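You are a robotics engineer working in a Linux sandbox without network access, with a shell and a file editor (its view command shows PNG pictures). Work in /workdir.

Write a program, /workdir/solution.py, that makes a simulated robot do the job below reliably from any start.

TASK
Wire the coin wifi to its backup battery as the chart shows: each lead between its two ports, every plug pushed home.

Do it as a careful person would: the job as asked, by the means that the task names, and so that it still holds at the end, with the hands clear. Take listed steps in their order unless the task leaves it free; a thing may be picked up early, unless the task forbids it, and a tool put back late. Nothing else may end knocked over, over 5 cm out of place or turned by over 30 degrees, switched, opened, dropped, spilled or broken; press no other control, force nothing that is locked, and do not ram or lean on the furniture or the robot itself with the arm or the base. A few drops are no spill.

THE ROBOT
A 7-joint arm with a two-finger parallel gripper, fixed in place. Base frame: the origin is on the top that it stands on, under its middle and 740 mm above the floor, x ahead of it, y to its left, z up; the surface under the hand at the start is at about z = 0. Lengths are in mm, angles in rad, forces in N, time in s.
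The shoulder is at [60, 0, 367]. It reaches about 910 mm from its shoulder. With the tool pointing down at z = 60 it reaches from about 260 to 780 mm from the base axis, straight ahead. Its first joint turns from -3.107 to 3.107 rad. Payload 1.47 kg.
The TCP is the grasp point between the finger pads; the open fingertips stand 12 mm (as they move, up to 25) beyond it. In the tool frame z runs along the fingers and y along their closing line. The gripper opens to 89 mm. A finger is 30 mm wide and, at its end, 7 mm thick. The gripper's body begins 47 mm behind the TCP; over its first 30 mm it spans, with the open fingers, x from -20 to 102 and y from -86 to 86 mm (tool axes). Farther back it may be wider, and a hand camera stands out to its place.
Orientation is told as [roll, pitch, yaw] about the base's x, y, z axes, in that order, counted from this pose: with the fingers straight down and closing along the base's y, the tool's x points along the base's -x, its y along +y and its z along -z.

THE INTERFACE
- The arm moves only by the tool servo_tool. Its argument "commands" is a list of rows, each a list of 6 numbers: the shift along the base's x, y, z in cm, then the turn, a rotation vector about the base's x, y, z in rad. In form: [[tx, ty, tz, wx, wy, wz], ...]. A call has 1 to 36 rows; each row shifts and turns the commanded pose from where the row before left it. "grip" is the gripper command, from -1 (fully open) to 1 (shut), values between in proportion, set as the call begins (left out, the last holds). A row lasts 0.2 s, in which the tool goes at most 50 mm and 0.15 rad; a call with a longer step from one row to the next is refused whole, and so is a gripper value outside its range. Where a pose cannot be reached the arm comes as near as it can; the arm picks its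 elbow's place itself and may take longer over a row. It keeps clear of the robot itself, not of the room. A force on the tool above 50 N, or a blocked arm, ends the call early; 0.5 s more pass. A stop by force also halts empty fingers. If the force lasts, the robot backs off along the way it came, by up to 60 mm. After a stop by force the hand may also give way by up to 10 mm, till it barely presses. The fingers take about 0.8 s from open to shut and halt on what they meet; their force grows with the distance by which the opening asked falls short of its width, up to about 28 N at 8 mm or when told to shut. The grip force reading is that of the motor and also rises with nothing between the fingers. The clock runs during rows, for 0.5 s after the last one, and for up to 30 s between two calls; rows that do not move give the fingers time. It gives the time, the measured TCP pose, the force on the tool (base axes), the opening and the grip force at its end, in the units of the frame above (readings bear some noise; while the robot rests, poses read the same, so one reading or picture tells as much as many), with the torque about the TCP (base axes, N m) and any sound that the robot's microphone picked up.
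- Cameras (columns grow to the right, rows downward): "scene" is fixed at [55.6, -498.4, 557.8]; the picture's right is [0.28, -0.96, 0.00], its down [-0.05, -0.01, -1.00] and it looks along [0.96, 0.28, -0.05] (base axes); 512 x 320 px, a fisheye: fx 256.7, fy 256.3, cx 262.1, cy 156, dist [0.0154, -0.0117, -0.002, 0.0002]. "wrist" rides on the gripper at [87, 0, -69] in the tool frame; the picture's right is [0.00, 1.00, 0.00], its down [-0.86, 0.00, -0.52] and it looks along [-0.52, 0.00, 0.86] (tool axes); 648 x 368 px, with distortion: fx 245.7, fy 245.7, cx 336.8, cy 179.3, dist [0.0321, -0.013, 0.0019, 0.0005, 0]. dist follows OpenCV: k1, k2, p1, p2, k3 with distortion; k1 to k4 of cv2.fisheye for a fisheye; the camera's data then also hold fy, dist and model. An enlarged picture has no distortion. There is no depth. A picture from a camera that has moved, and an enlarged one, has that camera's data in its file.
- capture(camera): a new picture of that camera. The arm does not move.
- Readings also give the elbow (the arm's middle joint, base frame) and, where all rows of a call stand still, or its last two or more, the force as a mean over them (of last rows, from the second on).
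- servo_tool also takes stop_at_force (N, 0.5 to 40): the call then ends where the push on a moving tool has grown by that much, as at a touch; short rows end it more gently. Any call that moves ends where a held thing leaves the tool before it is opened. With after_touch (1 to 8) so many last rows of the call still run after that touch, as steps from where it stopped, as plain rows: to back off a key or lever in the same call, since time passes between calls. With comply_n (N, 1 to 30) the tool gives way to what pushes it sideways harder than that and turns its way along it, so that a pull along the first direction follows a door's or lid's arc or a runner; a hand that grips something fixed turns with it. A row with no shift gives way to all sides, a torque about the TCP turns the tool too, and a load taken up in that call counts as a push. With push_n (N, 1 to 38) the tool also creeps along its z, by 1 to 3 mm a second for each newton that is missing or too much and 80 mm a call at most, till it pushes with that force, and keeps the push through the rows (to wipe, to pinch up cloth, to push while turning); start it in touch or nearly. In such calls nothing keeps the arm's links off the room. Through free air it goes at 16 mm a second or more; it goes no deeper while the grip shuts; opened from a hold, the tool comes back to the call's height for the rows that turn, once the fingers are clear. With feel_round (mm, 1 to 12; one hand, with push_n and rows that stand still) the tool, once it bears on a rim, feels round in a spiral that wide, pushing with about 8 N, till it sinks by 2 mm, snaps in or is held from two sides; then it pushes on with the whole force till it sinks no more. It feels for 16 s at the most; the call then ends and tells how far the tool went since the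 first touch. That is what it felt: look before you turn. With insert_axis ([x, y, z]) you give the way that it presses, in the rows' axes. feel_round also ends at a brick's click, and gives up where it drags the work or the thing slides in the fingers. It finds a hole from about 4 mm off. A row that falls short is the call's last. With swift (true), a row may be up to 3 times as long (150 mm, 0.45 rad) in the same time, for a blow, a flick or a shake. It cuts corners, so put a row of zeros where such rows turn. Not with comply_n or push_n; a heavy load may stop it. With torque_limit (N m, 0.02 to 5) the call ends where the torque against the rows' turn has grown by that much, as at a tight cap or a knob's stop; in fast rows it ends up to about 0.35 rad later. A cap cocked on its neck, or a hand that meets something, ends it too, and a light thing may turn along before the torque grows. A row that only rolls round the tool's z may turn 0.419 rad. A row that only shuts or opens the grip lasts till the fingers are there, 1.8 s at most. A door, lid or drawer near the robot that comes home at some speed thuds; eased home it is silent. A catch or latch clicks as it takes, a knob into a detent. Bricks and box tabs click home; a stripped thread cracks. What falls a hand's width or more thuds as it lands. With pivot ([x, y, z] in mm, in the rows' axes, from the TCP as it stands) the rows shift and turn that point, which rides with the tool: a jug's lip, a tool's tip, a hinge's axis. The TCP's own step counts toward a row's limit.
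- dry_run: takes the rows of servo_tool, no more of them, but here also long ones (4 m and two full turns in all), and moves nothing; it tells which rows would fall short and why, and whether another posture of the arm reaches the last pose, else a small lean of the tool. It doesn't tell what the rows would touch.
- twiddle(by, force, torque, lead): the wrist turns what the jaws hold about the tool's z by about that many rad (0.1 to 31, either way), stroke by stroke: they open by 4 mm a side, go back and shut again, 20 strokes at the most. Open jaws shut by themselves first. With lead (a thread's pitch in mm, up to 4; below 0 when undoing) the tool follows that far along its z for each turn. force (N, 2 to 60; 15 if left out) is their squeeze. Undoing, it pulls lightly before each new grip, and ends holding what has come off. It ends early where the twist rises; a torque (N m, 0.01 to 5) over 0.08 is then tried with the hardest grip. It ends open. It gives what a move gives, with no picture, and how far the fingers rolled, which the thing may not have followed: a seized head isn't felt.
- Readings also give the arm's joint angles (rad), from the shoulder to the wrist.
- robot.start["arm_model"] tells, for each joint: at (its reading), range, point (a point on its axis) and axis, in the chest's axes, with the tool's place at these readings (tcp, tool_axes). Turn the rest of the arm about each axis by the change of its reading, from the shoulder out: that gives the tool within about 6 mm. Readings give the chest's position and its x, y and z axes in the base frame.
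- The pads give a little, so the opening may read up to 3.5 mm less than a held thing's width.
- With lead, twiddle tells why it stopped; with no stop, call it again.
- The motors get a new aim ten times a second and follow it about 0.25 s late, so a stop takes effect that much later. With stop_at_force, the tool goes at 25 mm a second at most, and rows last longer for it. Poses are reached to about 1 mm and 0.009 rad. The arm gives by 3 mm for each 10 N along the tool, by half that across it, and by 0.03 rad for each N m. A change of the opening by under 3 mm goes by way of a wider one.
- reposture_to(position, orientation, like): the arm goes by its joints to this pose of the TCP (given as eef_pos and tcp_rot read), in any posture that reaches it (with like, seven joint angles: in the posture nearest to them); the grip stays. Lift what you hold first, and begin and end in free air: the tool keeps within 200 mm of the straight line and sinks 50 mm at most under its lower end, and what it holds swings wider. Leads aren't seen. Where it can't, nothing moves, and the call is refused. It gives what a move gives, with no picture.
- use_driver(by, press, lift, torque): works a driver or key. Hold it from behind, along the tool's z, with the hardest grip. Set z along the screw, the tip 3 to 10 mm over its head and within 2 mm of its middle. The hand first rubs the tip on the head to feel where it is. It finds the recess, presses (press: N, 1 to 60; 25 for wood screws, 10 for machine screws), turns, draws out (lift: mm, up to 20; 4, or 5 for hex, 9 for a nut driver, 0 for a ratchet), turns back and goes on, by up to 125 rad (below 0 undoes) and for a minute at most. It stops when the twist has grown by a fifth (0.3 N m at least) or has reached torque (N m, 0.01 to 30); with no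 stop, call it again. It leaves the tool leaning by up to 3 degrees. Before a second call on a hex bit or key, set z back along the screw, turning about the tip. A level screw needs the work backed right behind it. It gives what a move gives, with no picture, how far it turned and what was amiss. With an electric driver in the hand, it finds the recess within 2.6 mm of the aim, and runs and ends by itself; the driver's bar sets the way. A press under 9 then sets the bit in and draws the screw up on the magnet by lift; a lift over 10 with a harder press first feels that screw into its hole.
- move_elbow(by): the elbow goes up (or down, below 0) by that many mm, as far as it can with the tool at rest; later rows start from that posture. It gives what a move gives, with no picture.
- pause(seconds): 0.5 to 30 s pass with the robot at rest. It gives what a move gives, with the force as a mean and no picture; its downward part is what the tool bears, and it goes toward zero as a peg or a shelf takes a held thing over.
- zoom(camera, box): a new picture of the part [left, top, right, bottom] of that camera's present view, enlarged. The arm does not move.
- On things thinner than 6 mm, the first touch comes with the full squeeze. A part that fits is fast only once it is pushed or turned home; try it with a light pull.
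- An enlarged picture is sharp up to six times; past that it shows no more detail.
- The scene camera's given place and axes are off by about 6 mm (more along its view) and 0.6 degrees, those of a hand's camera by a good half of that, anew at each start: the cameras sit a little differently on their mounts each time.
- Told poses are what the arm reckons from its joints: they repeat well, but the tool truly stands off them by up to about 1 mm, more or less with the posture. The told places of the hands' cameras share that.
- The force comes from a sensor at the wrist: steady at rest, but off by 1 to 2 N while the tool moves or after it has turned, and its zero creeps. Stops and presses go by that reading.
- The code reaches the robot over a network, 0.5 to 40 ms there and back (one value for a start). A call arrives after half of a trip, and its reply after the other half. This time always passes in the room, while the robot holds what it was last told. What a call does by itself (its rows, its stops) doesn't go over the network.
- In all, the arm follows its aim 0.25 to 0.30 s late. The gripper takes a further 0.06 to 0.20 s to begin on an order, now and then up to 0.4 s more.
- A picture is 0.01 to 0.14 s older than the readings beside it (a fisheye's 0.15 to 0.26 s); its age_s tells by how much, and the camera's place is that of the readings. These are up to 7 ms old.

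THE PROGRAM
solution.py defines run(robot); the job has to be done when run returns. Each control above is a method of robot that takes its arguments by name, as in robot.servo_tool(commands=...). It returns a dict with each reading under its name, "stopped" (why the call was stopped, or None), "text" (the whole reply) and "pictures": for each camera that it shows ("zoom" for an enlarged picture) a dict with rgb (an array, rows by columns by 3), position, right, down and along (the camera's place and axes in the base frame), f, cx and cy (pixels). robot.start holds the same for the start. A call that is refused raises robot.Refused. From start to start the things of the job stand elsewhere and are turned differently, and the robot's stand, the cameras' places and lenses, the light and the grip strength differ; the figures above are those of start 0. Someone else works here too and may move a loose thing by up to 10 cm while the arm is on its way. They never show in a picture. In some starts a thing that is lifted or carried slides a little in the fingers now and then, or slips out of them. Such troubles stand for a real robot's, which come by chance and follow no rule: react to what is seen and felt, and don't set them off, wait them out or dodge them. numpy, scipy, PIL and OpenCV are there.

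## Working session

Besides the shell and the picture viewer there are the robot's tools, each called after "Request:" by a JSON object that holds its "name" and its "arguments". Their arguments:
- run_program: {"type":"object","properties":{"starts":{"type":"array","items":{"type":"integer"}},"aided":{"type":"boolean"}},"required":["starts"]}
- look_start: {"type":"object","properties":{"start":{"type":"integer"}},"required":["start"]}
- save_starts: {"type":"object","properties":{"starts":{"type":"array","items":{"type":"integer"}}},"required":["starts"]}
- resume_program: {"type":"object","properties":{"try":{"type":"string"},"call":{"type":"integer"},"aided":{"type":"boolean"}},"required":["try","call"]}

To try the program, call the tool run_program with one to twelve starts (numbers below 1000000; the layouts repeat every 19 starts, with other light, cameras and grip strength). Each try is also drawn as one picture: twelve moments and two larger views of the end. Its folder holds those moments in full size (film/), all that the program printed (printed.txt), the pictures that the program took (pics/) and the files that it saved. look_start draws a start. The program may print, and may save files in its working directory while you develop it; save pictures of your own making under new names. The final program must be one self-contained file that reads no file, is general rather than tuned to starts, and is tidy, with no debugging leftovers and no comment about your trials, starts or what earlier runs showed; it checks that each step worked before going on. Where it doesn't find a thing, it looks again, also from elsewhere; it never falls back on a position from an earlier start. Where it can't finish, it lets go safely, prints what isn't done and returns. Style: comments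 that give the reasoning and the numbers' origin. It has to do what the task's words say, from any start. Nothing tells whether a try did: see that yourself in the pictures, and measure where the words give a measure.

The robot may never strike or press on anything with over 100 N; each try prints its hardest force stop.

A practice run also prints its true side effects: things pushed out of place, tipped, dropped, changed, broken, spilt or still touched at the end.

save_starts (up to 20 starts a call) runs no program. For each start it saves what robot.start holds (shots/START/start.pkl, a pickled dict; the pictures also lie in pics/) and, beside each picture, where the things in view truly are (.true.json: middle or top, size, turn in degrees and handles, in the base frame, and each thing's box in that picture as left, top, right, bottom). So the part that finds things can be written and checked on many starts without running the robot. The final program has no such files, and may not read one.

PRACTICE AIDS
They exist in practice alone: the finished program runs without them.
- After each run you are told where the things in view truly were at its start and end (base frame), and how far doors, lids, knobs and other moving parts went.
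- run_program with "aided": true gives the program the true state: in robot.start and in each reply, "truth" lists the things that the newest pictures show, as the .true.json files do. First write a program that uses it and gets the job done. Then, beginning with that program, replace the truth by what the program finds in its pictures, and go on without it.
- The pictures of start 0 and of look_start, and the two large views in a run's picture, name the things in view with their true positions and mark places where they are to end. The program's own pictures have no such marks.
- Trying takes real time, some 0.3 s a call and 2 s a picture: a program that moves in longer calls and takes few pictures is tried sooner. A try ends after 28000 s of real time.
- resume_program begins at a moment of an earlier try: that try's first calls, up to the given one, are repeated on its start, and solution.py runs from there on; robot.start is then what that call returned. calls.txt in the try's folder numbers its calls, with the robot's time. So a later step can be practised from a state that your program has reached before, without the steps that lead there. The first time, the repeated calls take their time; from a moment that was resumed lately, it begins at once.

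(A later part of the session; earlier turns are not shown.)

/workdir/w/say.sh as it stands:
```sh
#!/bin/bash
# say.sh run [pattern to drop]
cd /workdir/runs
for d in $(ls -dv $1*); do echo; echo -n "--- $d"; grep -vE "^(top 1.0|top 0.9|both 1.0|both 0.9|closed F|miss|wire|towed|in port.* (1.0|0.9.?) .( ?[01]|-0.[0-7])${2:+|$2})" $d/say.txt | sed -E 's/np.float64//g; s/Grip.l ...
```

```bash
cd /workdir; w/say.sh 011
```

```text
--- 011_start1
== red battery 12 V 2|red battery 12 V: there is no place to see the plug from|
== red battery 12 V 2|red battery 12 V: there is no place to see the plug from|
== red battery 12 V 2|red battery 12 V: there is no place to see the plug from|
== red battery 12 V 2|red battery 12 V: there is no place to see the plug from|
== red router POWER 2| [-216 -127 7.3] -114|closed True 12|held [-0.0 0. 0.7 ] -2.24|port 0.9 [0. -0.0 0.3]|push [-0.2 0.2 0.2] snap|
== yellow router LAN 2| [-192 37 8.4] 111|closed True 15|held [0.1 -0. -0.0] 0.74|port 0.9 [0. -0.0 0.2]|push [0.6 -0.0 0.4 ] snap|
== yellow coin box DATA 1| [-68 -351 7.3] -64|held [-0.2 -0. 1.5] -4.88|port 0.9 [0. -0.0 0.1]|push [-1.9 0.2 0.7] snap|
== blue battery 5 V 2|hemmed False chain False [-233 201 6.6] 96|blue battery 5 V: the hand can get neither at the plug nor at its wire|
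== blue battery 5 V 2|hemmed False chain False [-233 201 6.6] 96|blue battery 5 V: the hand can get neither at the plug nor at its wire|
== blue battery 5 V 2|hemmed False chain False [-233 201 6.6] 96|blue battery 5 V: the hand can get neither at the plug nor at its wire|
== blue battery 5 V 2|hemmed False chain False [-233 201 6.6] 96|blue battery 5 V: the hand can get neither at the plug nor at its wire|
== blue coin box POWER 2| [-159 -466 7.1] -83|held [0.2 0. 0.3] 0.62|port 0.9 [0. 0.1 0.2]|push [0.1 0.5 0.0] snap|
== red battery 12 V 1|red battery 12 V: there is no place to see the plug from|
== red battery 12 V 1|red battery 12 V: there is no place to see the plug from|
== red battery 12 V 1|red battery 12 V: there is no place to see the plug from|
== red battery 12 V 1|red battery 12 V: there is no place to see the plug from|
== blue battery 5 V 1|hemmed False chain False [-233 201 6.6] 96|blue battery 5 V: the hand can get neither at the plug nor at its wire|
== blue battery 5 V 1|hemmed False chain False [-233 201 6.5] 96|blue battery 5 V: the hand can get neither at the plug nor at its wire|
== blue battery 5 V 1|hemmed False chain False [-233 201 6.6] 96|blue battery 5 V: the hand can get neither at the plug nor at its wire|
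== blue battery 5 V 1|hemmed False chain False [-233 201 6.7] 96|blue battery 5 V: the hand can get neither at the plug nor at its wire|
== red battery 12 V 1|red battery 12 V: there is no place to see the plug from|
== red battery 12 V 1|red battery 12 V: there is no place to see the plug from|
== red battery 12 V 1|red battery 12 V: there is no place to see the plug from|
== red battery 12 V 1|red battery 12 V: there is no place to see the plug from|
== blue battery 5 V 1|hemmed False chain False [-233 201 6.6] 96|blue battery 5 V: the hand can get neither at the plug nor at its wire|
== blue battery 5 V 1|hemmed False chain False [-233 201 6.6] 96|blue battery 5 V: the hand can get neither at the plug nor at its wire|
== blue battery 5 V 1|hemmed False chain False [-233 202 6.5] 96|blue battery 5 V: the hand can get neither at the plug nor at its wire|
== blue battery 5 V 1|hemmed False chain False [-233 202 6.6] 96|blue battery 5 V: the hand can get neither at the plug nor at its wire|
== red battery 12 V 1|red battery 12 V: there is no place to see the plug from|
== red battery 12 V 1|red battery 12 V: there is no place to see the plug from|
== red battery 12 V 1|red battery 12 V: there is no place to see the plug from|
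== red battery 12 V 1|red battery 12 V: there is no place to see the plug from|
== blue battery 5 V 1|hemmed False chain False [-233 201 6.5] 96|blue battery 5 V: the hand can get neither at the plug nor at its wire|
== blue battery 5 V 1|hemmed False chain False [-233 201 6.6] 96|blue battery 5 V: the hand can get neither at the plug nor at its wire|
== blue battery 5 V 1|hemmed False chain False [-233 201 6.6] 96|blue battery 5 V: the hand can get neither at the plug nor at its wire|
== blue battery 5 V 1|hemmed False chain False [-233 201 6.6] 96|blue battery 5 V: the hand can get neither at the plug nor at its wire|
Not done: red battery 12 V; blue battery 5 V|
--- 011_start3
== red battery 12 V 2| [-103 206 6.4] 93|held [-0.1 -0. -0.2] -0.18|port 0.9 [0. 0.1 0. ]|push [-0.2 0.5 -0.4] snap|
== red router POWER 1| [-93 -154 6.6] -68|closed True 13|held [0.0 0. -0.3] 1.03|port 0.9 [0. 0.4 0.2]|push [0.6 0.8 -0.4] snap|
== yellow router LAN 2|hemmed True chain True [-120 92 8.5] 89|move by wire 4 0.0,0.0,F [-120 92 8.5] [-142 10 7.5 ]|
== yellow router LAN 2| [-143 14 8.5] 92|held [-0.0 0. -0.4 ] 0.57|port 0.9 [0. -0.0 0.2 ]|push [-0.3 0.1 -0.5 ] snap|
== yellow coin box DATA 1| [-121 -369 7.3] -78|both 0.8 [700 -320 9.0] [-0.2 2.8 -31]|held [-0.4 0. -0.7] -0.8|port 0.9 [0. -0.3 0.2 ]|push [-7.9 -0.1 0.1] |felt [-4.1 0.7 1.8] snap|push [-2.6 0.0 1.3 ] snap|
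== blue battery 5 V 2| [-232 252 6.8] 97|held [0.0 0. 0.2] -0.52|port 0.9 [0. 0.2 -0.1]|push [0.3 0.7 0.1] snap|
== blue coin box POWER 1| [-163 -318 6.9] -82|held [-0.0 -0. -0.7] 1.33|port 0.9 [0. -0.0 0.1]|push [0.4 0.1 -0.0] snap|
All six plugs are home.|
--- 011_start5
== red battery 12 V 2|hemmed False chain False [-43 385 6.4] 83|move by plug 0.0,0.0,F [-43 385 6.4] [-125 363 6.5 ]|
== red battery 12 V 2| [-132 370 6.6 ] 105|held [-0.2 0. -0.3] -0.63|port 0.9 [0. 0.3 -0.2]|push [2.3 0.5 -0.9 ] snap|
== red router POWER 1| [-59 -79 6.4] -69|closed True 12|held [1.0 0. 2.2] 0.21|port 0.9 [0. 0.9 0.9]|push [-1.2 1.3 0.1] snap|
== yellow router LAN 2|hemmed True chain True [-120 222 8.0] 104|move by wire 37 0.69,0.0,T [-120 222 8.0] [-240 102 7.5 ]|
== yellow router LAN 2|hemmed True chain True [-139 92 8.4] 64|move by wire 31 0.0,0.0,F [-139 92 8.4] [-221 70 7.5 ]|
== yellow router LAN 2| [-176 32 8.5] 36|closed True 14|held [0.5 0. 0.1] 2.86|port 0.8 [0. 0.2 0.2]|push [-0.3 0.6 -0.1] snap|
== yellow coin box DATA 1| [-105 -234 8.5] -19|held [0.3 0. 0.7] 0.31|port 0.9 [0. 0.3 0.3]|push [-3.5 0.3 0.4] |felt [-0.2 1.1 0.6] snap|push [0.7 0.6 0.3] snap|
== blue battery 5 V 2| [-183 266 6.7 ] 87|held [0.0 -0. 0.2] -0.51|port 0.9 [0. 0.1 -0.3]|push [-0.7 0.5 -0.8] snap|
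== blue coin box POWER 1| [-162 -320 6.8] -84|held [-1.0 -0. 0.1] -5.92|port 0.9 [0. 0.4 0.2]|push [0.3 0.7 0.4] snap|in port yellow router LAN 1.0 [-0.8 0.1 0. ]|push [0.6 0.2 0.0] |
All six plugs are home.|
--- 011_start6
== red battery 12 V 2| [-121 225 6.3] 100|held [0.0 -0. 0.5] -1.04|port 0.9 [0. 0.1 0.1]|push [-0.1 -0.3 0.6] snap|
== red router POWER 1|hemmed False chain False [-40 -165 6.5] -68|move by plug 0.34,0.0,F [-40 -165 6.5] [-144 -105 6.5 ]|
== red router POWER 1| [-143 -105 6.6] -69|held [0.3 -0. 0.4] 0.85|port 0.9 [0. 0.3 0.3]|push [-0.8 -0.6 0.5] snap|
== yellow router LAN 2|hemmed True chain True [-81 152 9.2] 66|move by wire 19 0.0,0.0,F [-81 152 9.2] [-141 48 7.5 ]|
== yellow router LAN 2|hemmed True chain True [-138 63 9.0] 71|move by wire 4 0.0,0.0,F [-138 63 9.0] [-138 -21 7.5 ]|
== yellow router LAN 2| [-139 -19 8.8] 71|held [0.2 -0. 0.2] 0.9|port 0.9 [0. 0.0 0.2]|push [-0.1 -0.4 0.2] snap|
== yellow coin box DATA 1| [-160 -367 8.6 ] -86|held [-0.0 -0. 1.0] -2.61|port 0.9 [0. 0.1 0.1]|push [-1.5 -0.5 0.1] snap|Trying another way: a move was refused: it found no way there; nothing moved|Trying another way: a move was refused: it found no way there; nothing moved|
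== blue battery 5 V 2|hemmed False chain False [-134 370 6.6] 79|blue battery 5 V: the hand can get neither at the plug nor at its wire|
== blue battery 5 V 2|hemmed False chain False [-134 370 6.6] 79|blue battery 5 V: the hand can get neither at the plug nor at its wire|
== blue battery 5 V 2|hemmed False chain False [-134 370 6.6] 79|blue battery 5 V: the hand can get neither at the plug nor at its wire|
== blue battery 5 V 2|hemmed False chain False [-134 370 6.6] 79|blue battery 5 V: the hand can get neither at the plug nor at its wire|
== blue coin box POWER 2| [-251 -290 6.9] -99|held [0.6 0. 0.6] 2.22|port 0.9 [0. 0.5 0.2]|push [-1.2 -0.2 0.1] snap|
== blue battery 5 V 1|hemmed False chain False [-135 367 6.6] 80|blue battery 5 V: the hand can get neither at the plug nor at its wire|
== blue battery 5 V 1|hemmed False chain False [-135 367 6.7] 80|blue battery 5 V: the hand can get neither at the plug nor at its wire|
== blue battery 5 V 1|hemmed False chain False [-135 367 6.6] 80|blue battery 5 V: the hand can get neither at the plug nor at its wire|
== blue battery 5 V 1|hemmed False chain False [-135 367 6.6] 80|blue battery 5 V: the hand can get neither at the plug nor at its wire|
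== blue battery 5 V 1|hemmed False chain False [-135 367 6.6] 80|blue battery 5 V: the hand can get neither at the plug nor at its wire|
== blue battery 5 V 1|hemmed False chain False [-135 367 6.6] 80|blue battery 5 V: the hand can get neither at the plug nor at its wire|
== blue battery 5 V 1|hemmed False chain False [-135 367 6.6] 80|blue battery 5 V: the hand can get neither at the plug nor at its wire|
== blue battery 5 V 1|hemmed False chain False [-135 367 6.6] 80|blue battery 5 V: the hand can get neither at the plug nor at its wire|
== blue battery 5 V 1|hemmed False chain False [-135 367 6.6] 80|blue battery 5 V: the hand can get neither at the plug nor at its wire|
== blue battery 5 V 1|hemmed False chain False [-135 367 6.6 ] 80|blue battery 5 V: the hand can get neither at the plug nor at its wire|
== blue battery 5 V 1|hemmed False chain False [-135 367 6.6] 80|blue battery 5 V: the hand can get neither at the plug nor at its wire|
== blue battery 5 V 1|hemmed False chain False [-135 367 6.7] 80|blue battery 5 V: the hand can get neither at the plug nor at its wire|
== blue battery 5 V 1|hemmed False chain False [-135 367 6.6] 80|blue battery 5 V: the hand can get neither at the plug nor at its wire|
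== blue battery 5 V 1|hemmed False chain False [-135 367 6.6] 80|blue battery 5 V: the hand can get neither at the plug nor at its wire|
== blue battery 5 V 1|hemmed False chain False [-135 367 6.6] 80|blue battery 5 V: the hand can get neither at the plug nor at its wire|
== blue battery 5 V 1|hemmed False chain False [-135 367 6.5] 80|blue battery 5 V: the hand can get neither at the plug nor at its wire|
== blue battery 5 V 1|hemmed False chain False [-135 367 6.6] 80|blue battery 5 V: the hand can get neither at the plug nor at its wire|
== blue battery 5 V 1|hemmed False chain False [-135 367 6.6] 80|blue battery 5 V: the hand can get neither at the plug nor at its wire|
== blue battery 5 V 1|hemmed False chain False [-135 367 6.7 ] 80|blue battery 5 V: the hand can get neither at the plug nor at its wire|
== blue battery 5 V 1|hemmed False chain False [-135 367 6.6] 80|blue battery 5 V: the hand can get neither at the plug nor at its wire|
== blue battery 5 V 1|hemmed False chain False [-135 367 6.6] 80|blue battery 5 V: the hand can get neither at the plug nor at its wire|
== blue battery 5 V 1|hemmed False chain False [-135 367 6.6] 80|blue battery 5 V: the hand can get neither at the plug nor at its wire|
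== blue battery 5 V 1|hemmed False chain False [-135 367 6.6] 80|blue battery 5 V: the hand can get neither at the plug nor at its wire|
== blue battery 5 V 1|hemmed False chain False [-135 367 6.6] 80|blue battery 5 V: the hand can get neither at the plug nor at its wire|
Not done: blue battery 5 V|
--- 011_start8
== red battery 12 V 2|hemmed False chain False [-36 256 6.8] 70|move by plug 0.69,-0.17,F [-36 256 6.8] [-110 214 6.5 ]|
== red battery 12 V 2| [-111 215 6.8] 72|held [-0.1 -0. 0.0] -0.94|port 0.9 [0. -0.1 0.1]|push [0.3 -0.2 0.1] snap|
== red router POWER 1| [-173 -149 7.3] -90|held [-0.2 -0. 0.3] -2.16|port 0.9 [0. 0.0 0.2]|push [-0.5 -0.1 0.2] snap|
== yellow router LAN 2|hemmed True chain False [-98 77 8.1] 99|move by wire 4 0.0,0.0,F [-98 77 8.1] [-140 3.9 7.5]|
== yellow router LAN 2| [-144 8.0 8.2] 103|held [-0. 0. -0.3] 0.78|port 0.9 [0. 0.2 0.5]|push [-0.7 -0.2 -0.1] snap|
== yellow coin box DATA 1|hemmed False chain False [-18 -345 8.4] -50|move by plug 0.69,0.0,F [-18 -345 8.4] [-121 -285 7.5 ]|
== yellow coin box DATA 1| [-122 -285 8.3] -49|held [0.1 -0. 0.5] -0.35|port 0.8 [0. 0.2 1.1]|push [-0.0 0.2 0.2] snap|
== blue battery 5 V 2|hemmed False chain False [-129 455 6.8 ] 82|blue battery 5 V: the hand can get neither at the plug nor at its wire|
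== blue battery 5 V 2|hemmed False chain False [-129 455 6.7] 82|blue battery 5 V: the hand can get neither at the plug nor at its wire|
== blue battery 5 V 2|hemmed False chain False [-129 455 6.7 ] 82|blue battery 5 V: the hand can get neither at the plug nor at its wire|
== blue battery 5 V 2|hemmed False chain False [-129 455 6.7] 82|blue battery 5 V: the hand can get neither at the plug nor at its wire|
== blue coin box POWER 2| [-217 -209 7.1] -96|held [0.0 0. -0.2] 0.98|port 0.9 [0. 0.1 0.5]|push [-2.2 0.4 0.3] |
== blue battery 5 V 1|hemmed False chain False [-143 356 6.9] 87|blue battery 5 V: the hand can get neither at the plug nor at its wire|
== blue battery 5 V 1|hemmed False chain False [-143 356 6.9] 87|blue battery 5 V: the hand can get neither at the plug nor at its wire|
== blue battery 5 V 1|hemmed False chain False [-144 356 6.9] 87|blue battery 5 V: the hand can get neither at the plug nor at its wire|
== blue battery 5 V 1|hemmed False chain False [-143 356 6.9] 87|blue battery 5 V: the hand can get neither at the plug nor at its wire|
== blue battery 5 V 1|hemmed False chain False [-143 356 6.9] 87|blue battery 5 V: the hand can get neither at the plug nor at its wire|
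== blue battery 5 V 1|hemmed False chain False [-143 356 6.9] 87|blue battery 5 V: the hand can get neither at the plug nor at its wire|
== blue battery 5 V 1|hemmed False chain False [-143 356 6.9] 87|blue battery 5 V: the hand can get neither at the plug nor at its wire|
== blue battery 5 V 1|hemmed False chain False [-143 356 6.9] 87|blue battery 5 V: the hand can get neither at the plug nor at its wire|
== blue battery 5 V 1|hemmed False chain False [-144 356 6.9] 87|blue battery 5 V: the hand can get neither at the plug nor at its wire|
== blue battery 5 V 1|hemmed False chain False [-143 356 6.9] 87|blue battery 5 V: the hand can get neither at the plug nor at its wire|
== blue battery 5 V 1|hemmed False chain False [-143 356 6.9] 87|blue battery 5 V: the hand can get neither at the plug nor at its wire|
== blue battery 5 V 1|hemmed False chain False [-143 356 6.9] 87|blue battery 5 V: the hand can get neither at the plug nor at its wire|
== blue battery 5 V 1|hemmed False chain False [-144 356 6.9] 87|blue battery 5 V: the hand can get neither at the plug nor at its wire|
== blue battery 5 V 1|hemmed False chain False [-143 356 6.9] 87|blue battery 5 V: the hand can get neither at the plug nor at its wire|
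== blue battery 5 V 1|hemmed False chain False [-144 356 6.9] 87|blue battery 5 V: the hand can get neither at the plug nor at its wire|
== blue battery 5 V 1|hemmed False chain False [-144 356 6.9] 87|blue battery 5 V: the hand can get neither at the plug nor at its wire|
== blue battery 5 V 1|hemmed False chain False [-143 356 6.9] 87|blue battery 5 V: the hand can get neither at the plug nor at its wire|
== blue battery 5 V 1|hemmed False chain False [-143 356 6.9] 87|blue battery 5 V: the hand can get neither at the plug nor at its wire|
== blue battery 5 V 1|hemmed False chain False [-143 356 6.9] 87|blue battery 5 V: the hand can get neither at the plug nor at its wire|
== blue battery 5 V 1|hemmed False chain False [-144 356 6.9] 87|blue battery 5 V: the hand can get neither at the plug nor at its wire|
== blue battery 5 V 1|hemmed False chain False [-143 356 6.9] 87|blue battery 5 V: the hand can get neither at the plug nor at its wire|
== blue battery 5 V 1|hemmed False chain False [-143 356 6.9] 87|blue battery 5 V: the hand can get neither at the plug nor at its wire|
== blue battery 5 V 1|hemmed False chain False [-143 356 6.9] 87|blue battery 5 V: the hand can get neither at the plug nor at its wire|
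== blue battery 5 V 1|hemmed False chain False [-143 356 6.9] 87|blue battery 5 V: the hand can get neither at the plug nor at its wire|
Not done: blue battery 5 V|
--- 011_start10
== red battery 12 V 2| [-102 294 6.9] 91|held [0.0 0. 0.4] -1.02|port 0.9 [0. 0.2 0.0]|push [-1.3 0.3 0.1] snap|
== red router POWER 1| [-104 -129 7.4] -89|closed True 13|held [-0.0 -0. -0.7] 1.8|port 0.9 [0. 0.0 0.2]|push [1.7 0.3 -0.8] snap|
== yellow router LAN 2|hemmed True chain True [-128 122 8.0] 90|move by wire 10 0.0,0.0,F [-128 122 8.0] [-248 2.5 7.5 ]|
== yellow router LAN 2|top 0.8 [-0.4 -0.2 0.0]| [-238 -25 7.5] -101|both 0.8 [372 -230 5.2] [-0.5 8.2 -56]|held [-0.9 -0. 2.2] -9.69|port 0.9 [0. 0.3 0.3]|push [1.9 1.1 -0.6] |felt [3.3 2.9 -0.5] |push [2.5 3.0 -0.6] |held [1.3 0. -4.2 ] 18|port 0.5 [0. 0.2 0.2]|push [4.6 1.2 -3.7] |felt [3.8 3.2 -3.3] |push [4.6 2.2 -3.5] |held [-1.1 -0. 0.8] -10|port 0.9 [0. 0.1 0.0]|push [5.0 1.4 -2.9] |felt [5.1 0.5 -2.0] |push [4.5 0.6 -2.0] |yellow router LAN: the plug does not go in|
== yellow router LAN 2|hemmed False chain False [-101 -58 8.5 ] -161|move by plug 0.0,0.0,T [-101 -58 8.5 ] [-137 -23 7.5 ]|both 0.8 [491 -156 8.5] [21 4.6 -117]|
== yellow router LAN 2| [-137 -22 8.2] -135|held [1.5 -0. -0.6] -0.26|port 0.9 [0. -0.0 -0.0]|push [1.3 0.1 -0.7 ] |
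== yellow coin box DATA 1|hemmed False chain False [-28 -329 8. ] -97|move by plug 0.0,0.29,F [-28 -329 8. ] [-193 -285 7.5 ]|yellow coin box DATA: the fingers closed to 16 mm, which is not the plug's width|
== yellow coin box DATA 1|hemmed False chain False [-29 -330 7.9] -95|move by plug 0.0,0.29,F [-29 -330 7.9] [-193 -286 7.5 ]|yellow coin box DATA: the fingers closed to 16 mm, which is not the plug's width|
== yellow coin box DATA 1|hemmed False chain False [-29 -330 7.9] -95|move by plug 0.0,0.29,F [-29 -330 7.9] [-193 -286 7.5 ]|yellow coin box DATA: the fingers closed to 16 mm, which is not the plug's width|
== yellow coin box DATA 1|hemmed False chain False [-30 -330 8.0] -96|move by plug 0.0,0.29,F [-30 -330 8.0] [-194 -286 7.5 ]|yellow coin box DATA: the fingers closed to 16 mm, which is not the plug's width|
== blue battery 5 V 2|hemmed False chain False [-93 444 7.2] 85|move by wire 4 0.69,0.0,F [-93 444 7.2] [-106 396 6.5 ]|
== blue battery 5 V 2| [-111 400 7.1] 93|held [0.0 -0. 0.6] -1.05|port 0.9 [0. 0.1 0.2]|push [-0.8 0.4 -0.6] snap|
== blue coin box POWER 1| [-144 -224 6.9] -93|held [-0.2 0. -0.5 ] -0.37|port 0.9 [0. 0.4 -0.1]|push [-0.0 0.7 -0.4] |
== yellow coin box DATA 1|hemmed True chain False [-30 -330 8.0] -96|move by plug 0.0,0.29,F [-30 -330 8.0] [-195 -286 7.5 ]|yellow coin box DATA: the fingers closed to 16 mm, which is not the plug's width|
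== yellow coin box DATA 1|hemmed True chain False [-31 -330 8.1] -96|move by plug 0.0,0.29,F [-31 -330 8.1] [-196 -287 7.5 ]|yellow coin box DATA: the fingers closed to 16 mm, which is not the plug's width|
== yellow coin box DATA 1|hemmed True chain False [-32 -330 8.1 ] -96|move by plug 0.0,0.29,F [-32 -330 8.1 ] [-196 -286 7.5 ]|yellow coin box DATA: the fingers closed to 16 mm, which is not the plug's width|
== yellow coin box DATA 1|hemmed True chain False [-33 -330 7.9] -96|move by plug 0.0,0.29,F [-33 -330 7.9] [-197 -286 7.5 ]|yellow coin box DATA: the fingers closed to 16 mm, which is not the plug's width|
== yellow coin box DATA 1|hemmed True chain False [-34 -330 7.9] -95|move by plug 0.0,0.29,F [-34 -330 7.9] [-198 -286 7.5 ]|yellow coin box DATA: the fingers closed to 16 mm, which is not the plug's width|
== yellow coin box DATA 1|hemmed True chain False [-35 -330 8.0] -96|move by plug 0.0,0.29,F [-35 -330 8.0] [-199 -286 7.5 ]|yellow coin box DATA: the fingers closed to 16 mm, which is not the plug's width|
== yellow coin box DATA 1|hemmed True chain False [-35 -330 8.0] -96|move by plug 0.0,0.29,F [-35 -330 8.0] [-199 -286 7.5 ]|yellow coin box DATA: the fingers closed to 16 mm, which is not the plug's width|
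== yellow coin box DATA 1|hemmed True chain False [-36 -330 8.0] -96|move by plug 0.0,0.29,F [-36 -330 8.0] [-200 -286 7.5]|yellow coin box DATA: the fingers closed to 16 mm, which is not the plug's width|
== yellow coin box DATA 1|hemmed True chain False [-37 -330 8.0] -96|move by plug 0.0,0.17,F [-37 -330 8.0] [-201 -286 7.5 ]|
== yellow coin box DATA 1|hemmed True chain False [-209 -280 7.6] -136|move by wire 4 0.0,0.0,F [-209 -280 7.6] [-174 -245 7.5 ]|
== yellow coin box DATA 1|hemmed True chain False [-194 -279 7.7] -141|move by wire 4 0.0,0.0,F [-194 -279 7.7] [-181 -230 7.5 ]|
== yellow coin box DATA 1|hemmed True chain False [-205 -264 7.9] -146|move by plug 0.0,0.0,F [-205 -264 7.9] [-193 -216 7.5 ]|
== yellow coin box DATA 1|hemmed True chain False [-221 -242 7.6] -146|move by wire 4 0.0,0.0,F [-221 -242 7.6] [-186 -206 7.5 ]|
== yellow coin box DATA 1|hemmed True chain False [-219 -240 7.7] -151|move by wire 4 0.0,0.0,F [-219 -240 7.7] [-207 -192 7.5 ]|
== yellow coin box DATA 1|hemmed True chain True [-233 -212 7.8] -156|move by wire 4 0.0,0.0,F [-233 -212 7.8] [-220 -163 7.5 ]|
== yellow coin box DATA 1|hemmed True chain True [-244 -171 8.0] -166|held [0.0 0. 0.3] -0.54|port 0.9 [0. 0.2 0.1]|push [-2.8 0.7 0.4 ] |in port blue coin box POWER 0.9 [-0.8 0.0 0.0]|push [1.3 0.2 0.4] snap|in port yellow coin box DATA 1.0 [-3.6 0.4 -0. ]|push [0.7 0.5 0.0] snap|in port yellow router LAN 0.8 [-2.3 -0.3 0.0]|push [0.0 0.1 0.0] snap|in port blue battery 5 V 0.7 [5.5 0.1 0.0]|
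All six plugs are home.|
--- 011_start11
== red battery 12 V 2| [-75 252 6.8] 78|held [0.3 0. 0.6] 0.07|port 0.9 [0. 0.7 0.2]|push [0.5 0.0 0.4] snap|
== red router POWER 1| [-159 -164 6.4] -103|closed True 13|held [0.5 -0. 0.4] 1.54|port 0.9 [0. 0.3 0.2]|push [-0.0 -0.3 -0.0] snap|
== yellow router LAN 2| [-181 47 8.4] 102|held [0.1 -0. 0.9] -1.45|port 0.9 [0. 0.6 0.2]|push [-0.6 -0.5 0.3] snap|
== yellow coin box DATA 1| [-91 -346 7.8] -68|held [0.2 -0. 0.4] 0.13|port 0.9 [0. 0.2 0.1]|push [-3.3 -0.7 -0.0] |felt [-0.9 -0.3 0.5] snap|push [0.3 -0.6 0.4] snap|
== blue battery 5 V 2| [-140 334 6.7] 79|held [0.2 0. 0.4] 0.35|port 0.9 [0. 0.4 0.0]|push [0.1 -0.1 0.3] snap|
== blue coin box POWER 1| [-262 -302 6.9 ] -99|held [0.0 0. -0.1] 0.5|port 0.9 [0. 0.2 -0.1]|push [0.0 -0.6 -0.1] snap|
All six plugs are home.|
--- 011_start15
== red battery 12 V 2| [-63 355 6. ] 82|held [-0.9 -0. -7.5] 17|port 0.2 [0. 2.8 4. ]|push [-7. 0.6 0.0] |felt [-6.9 -0.9 0.1 ] |push [-5.7 -1.5 -3.8] |held [-1.8 0. 10] -25|port 0.9 [0. -0.2 0.0]|push [1.7 -0.2 -0.0] snap|
== red router POWER 1| [-107 -68 6.1] -85|closed True 13|held [-0.7 -0. -7.0] 17|port 0.2 [0. -1.1 -2.7]|push [-6.3 -0.2 -0.9] |felt [-6.3 -0.4 -0.7] |push [-4.4 -1.3 -4.9] |held [-1.9 -0. 11] -26|port 0.9 [0. 0.0 0.2]|push [2.6 -0.4 -0.6] snap|
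== yellow router LAN 2|hemmed True chain True [-97 70 8.6] 80|move by wire 4 0.0,0.0,F [-97 70 8.6] [-128 -45 7.5 ]|
== yellow router LAN 2| [-150 -25 8.7] 119|held [0.1 -0. 0.0] 0.71|port 0.9 [0. -0.2 0.5]|push [1.0 -0.2 -0.3] snap|
== yellow coin box DATA 1|hemmed False chain False [-158 -367 8.4] -136|move by plug 0.34,0.0,F [-158 -367 8.4] [-278 -246 7.5 ]|
== yellow coin box DATA 1| [-282 -263 8.6] -113|yellow coin box DATA: a move was refused: it found no way there; nothing moved|
== yellow coin box DATA 1| [-193 -232 8.5] -64|closed True 15|held [0.2 0. 0.7] -0.17|port 0.9 [0. 0.0 0.3]|push [-4.1 -0.2 0.2] |felt [-0.8 0.8 -0.1] snap|push [0.0 0.0 -0.5] snap|
== blue battery 5 V 2|hemmed True chain False [-60 211 6.8 ] 61|move by wire 28 0.0,0.0,F [-60 211 6.8 ] [-175 242 6.5 ]|
== blue battery 5 V 2|hemmed True chain True [-130 180 7.0] 28|closed True 13|held [0.1 0. 0.3] -0.31|port 0.9 [0. -0.3 0.1]|push [-0.7 -0.1 -0.8] snap|
== blue coin box POWER 1|hemmed False chain False [-184 -323 6.4 ] -109|move by plug 0.0,0.0,F [-184 -323 6.4 ] [-162 -241 6.5 ]|
== blue coin box POWER 1| [-162 -242 6.6] -106|blue coin box POWER: a move was refused: it found no way there; nothing moved|
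== blue coin box POWER 1| [-174 -248 6.8] -76|held [0.2 -0. 0.3] 0.64|port 0.9 [0. 0.0 0.1]|push [-3.3 0.0 0. ] |felt [-1.5 0.2 0.0] snap|push [-0.3 0.0 -0.0] snap|
All six plugs are home.|
```

```bash
cd /workdir/w; wc -l src/*.py; cat src/a_head.py src/b_kin.py src/c_arm.py
```

```text
  180 src/a_head.py
  122 src/b_kin.py
  194 src/c_arm.py
  154 src/d_view.py
   50 src/e_dev.py
  147 src/f_port.py
  133 src/g_plug.py
   82 src/h_map.py
  531 src/i_job.py
 1593 total
"""Wire the coin wifi to its backup battery.

The battery, the router and the coin box are screwed to the table in a row, and
three leads lie loose in front of them. With the wrist camera alone the program
  1. finds the row, then every port, and with the ports calibrates the camera;
  2. looks over the table, takes a plug by its sides, measures how it sits in the
     fingers, and pushes it into its port until it snaps and withstands a pull;
  3. first frees a plug that is covered, hemmed in, out of reach or on its side;
  4. checks all six ports by sight at the end and redoes what is not seated.
Lengths are in mm, angles in rad and forces in N, in the base frame unless stated.
"""
from dataclasses import dataclass
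from itertools import islice

import cv2
import numpy as np
from scipy import ndimage
from scipy.optimize import least_squares
from scipy.sparse.csgraph import dijkstra
from scipy.spatial.distance import cdist
from scipy.spatial.transform import Rotation

# ------------------------------------------------------------------ the job

# The chart: lead -> its (device, port) on the left and on the right, seen from the front.
CHART = {
    "red": (("battery", "12 V"), ("router", "POWER")),
    "yellow": (("router", "LAN"), ("coin box", "DATA")),
    "blue": (("battery", "5 V"), ("coin box", "POWER")),
}


@dataclass(frozen=True)
class DeviceType:
    """A device's casing. Offsets run to the right, seen from the front."""
    colour: str
    width: float
    depth: float
    height: float
    row_offset: float   # from the router, roughly; it only guides the first search
    ports: dict         # label -> offset from the middle of the front


# Sizes of casings, ports and plugs are triangulated from wrist pictures.
DEVICES = {
    "battery": DeviceType("black", 170, 90, 100, -230, {"5 V": -50, "9 V": 0, "12 V": 50}),
    "router": DeviceType("white", 180, 100, 94, 0, {"POWER": -55, "WAN": 0, "LAN": 55}),
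    "coin box": DeviceType("orange", 140, 110, 164, 220, {"DATA": -33, "POWER": 33}),
}
FLAT_PORTS = ("WAN", "LAN", "DATA")   # oblong holes; the others are round
PORT_HEIGHT = 50.0
RING_RADIUS = 10.5                    # the grey ring printed round every hole


@dataclass(frozen=True)
class PlugType:
    """A plug's frame: origin in the middle of the body's front, x along the pin, z up."""
    half: float     # half the side of the square body
    length: float   # of the body
    pin: float      # how far the pin or tongue stands out
    boot: float     # radius of the boot where it leaves the body


PLUGS = {
    "red": PlugType(6.5, 28.0, 10.0, 4.0),
    "yellow": PlugType(7.5, 28.0, 13.0, 4.3),
    "blue": PlugType(6.5, 28.0, 10.0, 4.0),
}
MIDDLE = np.array([-14.0, 0.0, 0.0])  # of the body
BOOT_LENGTH, BOOT_END = 10.0, 2.8     # the tapered boot behind the body, its end radius
WIRE_RADIUS = 2.0

# ----------------------------------------------------------------- the hand

# The hand leans forward by this much while it holds a level plug. A housing stands out
# 57 mm on the side away from the camera, 100 mm above the plug, and would meet the tall
# coin box below 22 degrees.
LEAN = np.radians(25)
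# The middle of the fingertips' end edge in the tool frame (found by touching the table;
# it holds for openings up to 30 mm).
TIP = np.array([0.0, 0.0, 25.4])
FINGER_WIDTH = 30.0
FULL_GAP = 89.0
FINGER_THICKNESS = 7.0

# ----------------------------------------------------------------- geometry

UP = np.array([0.0, 0.0, 1.0])
TOOL_DOWN = np.diag([-1.0, 1.0, -1.0])   # the tool's axes at roll = pitch = yaw = 0


class Trouble(Exception):
    """A step did not work; the message tells what was seen or felt."""


def unit(v):
    return v / np.linalg.norm(v, axis=-1, keepdims=True)


def wrap(angle):
    return (angle + np.pi) % (2 * np.pi) - np.pi


def level(heading):
    """The level unit vector with this azimuth."""
    return np.array([np.cos(heading), np.sin(heading), 0.0])


def azimuth(v):
    return np.arctan2(v[..., 1], v[..., 0])


def turn(axis, angle):
    """Rotation matrix about "x", "y" or "z"; an array of angles gives a stack of them."""
    angle = np.asarray(angle, float)
    k = "xyz".index(axis)
    i, j = (k + 1) % 3, (k + 2) % 3
    m = np.zeros(angle.shape + (3, 3))
    m[..., k, k] = 1
    m[..., i, i] = m[..., j, j] = np.cos(angle)
    m[..., j, i] = np.sin(angle)
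    m[..., i, j] = -np.sin(angle)
    return m


def grid(*axes):
    """All combinations of the given coordinates, one per row."""
    return np.stack(np.meshgrid(*axes, indexing="ij"), -1).reshape(-1, len(axes)).astype(float)


class Pose:
    """A frame: origin p and axes R (columns). a @ b is b, given in a, seen from outside."""

    def __init__(self, p=(0, 0, 0), R=None):
        self.p = np.array(p, float)
        self.R = np.eye(3) if R is None else R

    @staticmethod
    def from_vector(v):
        """From a shift and a rotation vector."""
        return Pose(v[:3], Rotation.from_rotvec(v[3:6]).as_matrix())

    def __matmul__(self, other):
        return Pose(self.out(other.p), self.R @ other.R)

    def inverse(self):
        return Pose(-self.R.T @ self.p, self.R.T)

    def out(self, points):
        """Points given in this frame, in outer coordinates."""
        return np.asarray(points, float) @ self.R.T + self.p

    def into(self, points):
        return (np.asarray(points, float) - self.p) @ self.R

    def shifted(self, by):
        return Pose(self.p + by, self.R)

    def step_to(self, other):
        """Shift and rotation vector, in outer axes, that lead to the other pose."""
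        return other.p - self.p, Rotation.from_matrix(other.R @ self.R.T).as_rotvec()

    def toward(self, other, part):
        shift, spin = self.step_to(other)
        return Pose(self.p + part * shift, Rotation.from_rotvec(part * spin).as_matrix() @ self.R)

    @property
    def ahead(self):
        return self.R[:, 0]

    @property
    def heading(self):
        return azimuth(self.ahead)


def hand_axes(heading, lean):
    """Tool axes with the camera looking toward this azimuth and the fingers leaning that way."""
    return turn("z", heading) @ turn("y", -lean) @ TOOL_DOWN


# --------------------------------------------------------------- kinematics

class Kinematics:
    """The arm's joints turn about z, y, z, y, z, y, z when it stands straight up."""

    def __init__(self, start):
        model = start["arm_model"]
        points = np.array(model["point"] + [model["tcp"]], float)
        axes = np.array(model["axis"], float)
        for i, angle in enumerate(model["at"]):   # turn every joint back to zero
            back = Rotation.from_rotvec(-angle * unit(axes[i]))
            points[i + 1:] = points[i] + back.apply(points[i + 1:] - points[i])
            axes = back.apply(axes)
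        self.shoulder = points[1] + start["chest position"]
        self.upper, self.fore, self.hand = np.diff(points[[1, 3, 5, 7]], axis=0) * [1, 0, 1]
        self.low, self.high = np.array(model["range"]).T

    def forward(self, q):
        """TCP, tool axes, elbow and wrist for one posture or a stack of them."""
        upper = turn("z", q[..., 0]) @ turn("y", q[..., 1]) @ turn("z", q[..., 2])
        fore = upper @ turn("y", q[..., 3])
        hand = fore @ turn("z", q[..., 4]) @ turn("y", q[..., 5])
        elbow = self.shoulder + upper @ self.upper
        wrist = elbow + fore @ self.fore
        return wrist + hand @ self.hand, hand @ turn("z", q[..., 6] + np.pi), elbow, wrist

    def slack(self, q):
        """How far the joint nearest to its end is from it."""
        return np.minimum(q - self.low, self.high - q).min(-1)

    def postures(self, pose):
        """The postures that reach a pose, with the last joint in steps of 2 degrees.

        That joint fixes the wrist's place, whose distance gives the elbow's bend. The arm
        then swings about the shoulder-wrist line till the forearm is square to joint 6.
        """
        q7 = np.linspace(-np.pi, np.pi, 180, endpoint=False)
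        hand = pose.R @ turn("z", -q7 - np.pi)
        span = pose.p - hand @ self.hand - self.shoulder
        reach = np.linalg.norm(span, axis=1)
        a, b = np.linalg.norm(self.upper), np.linalg.norm(self.fore)
        straight = np.arctan2(*self.upper[::2]) - np.arctan2(*self.fore[::2])
        found = []
        with np.errstate(invalid="ignore", divide="ignore"):   # NaN stands for out of reach
            q4 = straight + np.arccos((reach ** 2 - a * a - b * b) / (2 * a * b))
            bent = self.upper + turn("y", q4) @ self.fore
            slant = np.arctan2(bent[:, 0], bent[:, 2])
            aim = turn("z", azimuth(span)) @ turn("y", np.arccos(span[:, 2] / reach))
            x, y, z = np.einsum("nji,nj->in", aim, hand[:, :, 1])
            swing = np.arccos(-z / np.tan(q4 - slant) / np.hypot(x, y))
            for sign in (1, -1):
                upper = aim @ turn("z", np.arctan2(y, x) + sign * swing) @ turn("y", -slant)
                wrist = (upper @ turn("y", q4)).transpose(0, 2, 1) @ hand
                q = np.column_stack([
                    azimuth(upper[:, :, 2]), np.arccos(upper[:, 2, 2]),
                    np.arctan2(upper[:, 2, 1], -upper[:, 2, 0]), q4,
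                    np.arctan2(-wrist[:, 0, 1], wrist[:, 1, 1]),
                    np.arctan2(-wrist[:, 2, 0], wrist[:, 2, 2]), q7])
                mirrored = q * [1, -1, 1, 1, 1, 1, 1]   # the shoulder's second solution
                mirrored[:, [0, 2]] = wrap(q[:, [0, 2]] + np.pi)
                found += [q, mirrored]
            q = np.vstack(found)
            # Short straight moves need some travel left in every joint and in the elbow.
            return q[(self.slack(q) > 0.1) & (q[:, 3] > straight + 0.3)]


# Balls (x, y, z, radius; tool frame) that cover the nearly shut hand above its fingertips,
# from its outline in side and front pictures.
HAND_BALLS = np.vstack([
    grid([-8, 8], [-18, 18], [5, -12], [11]),       # fingers
    grid([0], [-28, 28], [-32], [16]),              # their links
    grid([0], [-48, 48], [-50], [17]),              # knuckles
    grid([0], [-27, 0, 27], [-70, -95], [29]),      # body
    grid([0], [-14, 14], [-125, -160], [39]),
    grid([-42], [0], [-92, -110], [19]),            # the housing opposite the camera
    [[93, 0, -82, 22], [62, 0, -105, 12]],          # camera and its stalk
    grid([0], [0], [-205, -245], [48]),             # wrist
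])


class Room:
    """What the arm has to keep off, as boxes."""

    def __init__(self):
        self.boxes = []
        self.add(Pose(), (-2000, -2000, -100), (2000, 2000, 0))   # table
        self.add(Pose(), (-140, -140, 0), (142, 220, 102))        # the plate under the robot
        self.add(Pose(), (0, -65, 0), (120, 65, 400))             # the robot's column
        self.add(Pose(), (-140, 145, 0), (-65, 220, 1000))        # the mast on the plate
        self.fixed = len(self.boxes)

    def add(self, frame, low, high):
        low, high = np.array(low, float), np.array(high, float)
        self.boxes.append((frame @ Pose((low + high) / 2), (high - low) / 2))

    def set_devices(self, fronts, plugs=()):
        """Fronts have their origin at the foot of the front's middle and x into the device."""
        del self.boxes[self.fixed:]
        for name, kind in DEVICES.items():
            self.add(fronts[name], (0, -kind.width / 2, 0), (kind.depth, kind.width / 2, kind.height))
        router = fronts["router"]
        self.add(router, (70, -90, 0), (105, 90, 170))         # its aerials
        # The chart (420 wide, 350 high) stands behind the row and the wall behind the
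        # chart. Nothing needs doing there, so that whole zone is barred.
        self.add(router, (130, -420, 0), (400, 300, 360))
        self.add(router, (290, -2000, 0), (600, 2000, 2000))
        for plug in plugs:   # seated plugs, with the stiff first piece of their wire
            self.add(plug, (-50, -8, -8), (0, 8, 8))

    def clearance(self, centres, radii):
        """Least gap between the room and the balls along the last-but-one axis."""
        gaps = []
        for frame, half in self.boxes:
            beyond = np.abs(frame.into(centres)) - half
            distance = np.linalg.norm(np.maximum(beyond, 0), axis=-1) + np.minimum(beyond.max(-1), 0)
            gaps.append((distance - radii).min(-1))
        return np.min(gaps, axis=0)

    def hand_clearance(self, pose):
        return self.clearance(pose.out(HAND_BALLS[:, :3]), HAND_BALLS[:, 3])


# ------------------------------------------------------------------- motion

STILL = [0.0] * 6
# Fingertips at this TCP height pass 25 mm over seated plugs and their arching wires.
TRAVEL_HEIGHT = 112.0
FOREARM_RADIUS = 65.0


class Arm:
    """Long moves go by planned postures, since the last joint cannot turn through the
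    heading that faces away from the robot; short ones go in straight lines."""

    def __init__(self, robot):
        self.robot = robot
        self.kin = Kinematics(robot.start)
        self.room = Room()
        self.reading = robot.start
        self.bad_postures = []   # goals of moves that failed; later plans shun them
        self.at_rest = True
        self.sounds = ""
        self.aim = self.pose     # the commanded pose, from which the rows of a call count

    @property
    def pose(self):
        spin = Rotation.from_euler("xyz", self.reading["tcp_rot"]).as_matrix()
        return Pose(self.reading["eef_pos"], spin @ TOOL_DOWN)

    @property
    def joints(self):
        return np.array(self.reading["joint angles"])

    @property
    def gap(self):
        return self.reading["finger_gap"]

    @property
    def force(self):
        return np.array(self.reading.get("mean force", self.reading["force"]))

    def servo(self, rows, **options):
        self.reading = self.robot.servo_tool(commands=[[float(v) for v in row] for row in rows], **options)
        self.at_rest = True
        self.sounds += str(self.reading.get("heard") or "")
        if self.reading["stopped"] or "out of reach" in self.reading:
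            self.aim = self.pose
            return False
        return True

    def set_gap(self, gap):
        self.servo([STILL], grip=float(1 - 2 * gap / FULL_GAP))

    def slide(self, goal, speed=150.0, **options):
        """Go in a straight line (speed in mm/s); True if nothing ended the move early."""
        shift, spin = self.aim.step_to(goal)
        count = np.ceil(max(np.linalg.norm(shift) / (0.2 * speed), np.linalg.norm(spin) / 0.12))
        count = int(np.clip(count, 1, 34))
        self.aim = goal
        return self.servo([np.r_[shift / 10, spin] / count] * count + [STILL], **options)

    def rise(self, height=TRAVEL_HEIGHT):
        if self.aim.p[2] < height - 3:
            self.slide(self.aim.shifted(UP * (height - self.aim.p[2])))

    def link_clearance(self, q):
        """For a stack of postures, the forearm's gap to the room and to the robot's shoulder."""
        _, _, elbow, wrist = self.kin.forward(q)
        forearm = elbow[:, None] + np.linspace(0, 1, 5)[:, None] * (wrist - elbow)[:, None]
        housing = self.kin.shoulder + turn("z", q[:, 0]) @ [0, 90, 0]   # it bulges out to the left
        to_shoulder = np.linalg.norm(forearm - housing[:, None], axis=-1).min(1) - 75
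        return np.minimum(self.room.clearance(forearm, 0), to_shoulder) - FOREARM_RADIUS

    def options(self, pose, margin=3.0):
        """The collision-free postures for a pose, and a cost for each: low for a high
        elbow, an untwisted arm, joints far from their ends and a forearm far from the room."""
        if self.room.hand_clearance(pose) < margin:
            return np.empty((0, 7)), np.empty(0)
        q = self.kin.postures(pose)
        elbow_height, gap = self.kin.forward(q)[2][:, 2], self.link_clearance(q)
        cost = (((660 - elbow_height) / 200) ** 2 + (q[:, 2] / 1.2) ** 2 + (q[:, 4] / 1.7) ** 4
                + 0.15 / self.kin.slack(q) + 20 / np.maximum(gap, 1))
        for bad in self.bad_postures:
            cost += 20 * ramp(np.linalg.norm(q - bad, axis=1), 1.2, 0)
        keep = (gap > 10) & (elbow_height > 330)
        return q[keep], cost[keep]

    def reaches(self, pose, margin=3.0):
        return len(self.options(pose, margin)[0]) > 0

    def plan(self, poses, from_here=False):
        """The cheapest unbroken chain of postures through the poses (or None), and its cost."""
        before, total, layers = self.joints[None], np.zeros(1), []
        for pose in poses:
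            q, cost = self.options(pose)
            change = np.abs(before[:, None] - q[None])
            if layers or from_here:
                # Up to 0.9 rad a joint, the tool stays near the line between two poses.
                effort = np.where(change.max(-1) < 0.9, 3 * (change ** 2).sum(-1), np.inf)
            else:
                effort = 0.5 * np.linalg.norm(change[..., :6], axis=-1)   # spinning the hand is free
            ways = total[:, None] + effort
            if not np.isfinite(ways).any():
                return None, np.inf
            layers.append((q, ways.argmin(0)))
            before, total = q, ways.min(0) + cost
        chain, index = [], total.argmin()
        for q, came_from in layers[::-1]:
            chain.append(q[index])
            index = came_from[index]
        return chain[::-1], total.min()

    def take_posture(self, q):
        place, axes, _, _ = self.kin.forward(q)
        try:
            self.reading = self.robot.reposture_to(
                position=place.tolist(), like=q.tolist(),
                orientation=Rotation.from_matrix(axes @ TOOL_DOWN).as_euler("xyz").tolist())
        except self.robot.Refused as refusal:
            self.bad_postures.append(q)
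            raise Trouble(f"a move was refused: {refusal}") from None
        self.aim = Pose(place, axes)
        self.at_rest = False   # the call returns with the last few millimetres still to go
        if self.reading["stopped"] or np.linalg.norm(self.pose.p - place) > 10:
            self.aim = self.pose
            self.bad_postures.append(q)
            raise Trouble(f"a move ended early: {self.reading['stopped']}")

    def settle(self):
        if not self.at_rest:
            self.servo([STILL])

    def sweep(self, start, end):
        """Along the even turn of all joints: the arm's gap to the room, the hand's
        height, and how far the fingers point down."""
        q = np.linspace(start, end, int(np.abs(end - start).max() / 0.06) + 3)
        place, axes, _, _ = self.kin.forward(q)
        balls = place[:, None] + HAND_BALLS[:, :3] @ axes.transpose(0, 2, 1)
        gap = np.minimum(self.room.clearance(balls, HAND_BALLS[:, 3]), self.link_clearance(q))
        return np.column_stack([gap, (balls[..., 2] - HAND_BALLS[:, 3]).min(1), -axes[:, 2, 2]])

    def route(self, goal):
        """Postures that lead to the goal: direct if that is clear, else by a small detour."""
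        start = self.joints
        direct = self.sweep(start, goal)
        # A gap of 35 mm also covers wide open fingers, and a height of 90 mm clears the
        # leads. Where the start or the goal has less, that is the standard.
        needed = np.minimum([35, 90, 0.3], direct[[0, -1]].min(0) - [2, 5, 0.1])
        if (direct > needed).all():
            return [goal]
        offsets = np.random.default_rng(0).normal(size=(600, 7)) * np.linspace(0.1, 0.8, 600)[:, None]
        for offset in offsets * [1, 1, 1, 1, 1, 1, 0.2]:
            for vias in ([(start + goal) / 2 + offset], [start + offset, goal + offset]):
                way = [start, *vias, goal]
                if (self.kin.slack(np.array(vias)).min() > 0.1
                        and all((self.sweep(a, b) > needed).all() for a, b in zip(way, way[1:]))):
                    return way[1:]
        self.bad_postures.append(goal)
        raise Trouble("there is no clear way for the arm")

    def travel(self, goal):
        """Bring the empty hand to a posture."""
        self.rise()
        for end in self.route(goal):
            self.swing(self.joints, end)

    def swing(self, start, end):
        """Turn the joints evenly, in halves where the tool's arc is more than reposture_to takes."""
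        arc = self.kin.forward(np.linspace(start, end, 9))[0]
        bulge = np.linalg.norm(arc - np.linspace(arc[0], arc[-1], 9), axis=1).max()
        if bulge > 150 or arc[:, 2].min() < arc[[0, -1], 2].min() - 35:
            self.swing(start, (start + end) / 2)
            self.swing((start + end) / 2, end)
            return
        try:
            self.take_posture(end)
        except Trouble:
            self.take_posture(start)   # away from whatever was in the way
            raise

    def go(self, poses):
        """Bring the empty hand to one of these poses, earlier and easier ones preferred."""
        poses = [pose for pose in poses if self.room.hand_clearance(pose) > 20]
        for _ in range(3):
            plans = [self.plan([pose]) for pose in poses]
            ranked = [(cost + 0.5 * k, k) for k, (chain, cost) in enumerate(plans) if chain]
            if not ranked:
                break
            try:
                self.travel(plans[min(ranked)[1]][0][0])
                return True
            except Trouble as trouble:
                print(f"Trying another way: {trouble}")
        return False
```

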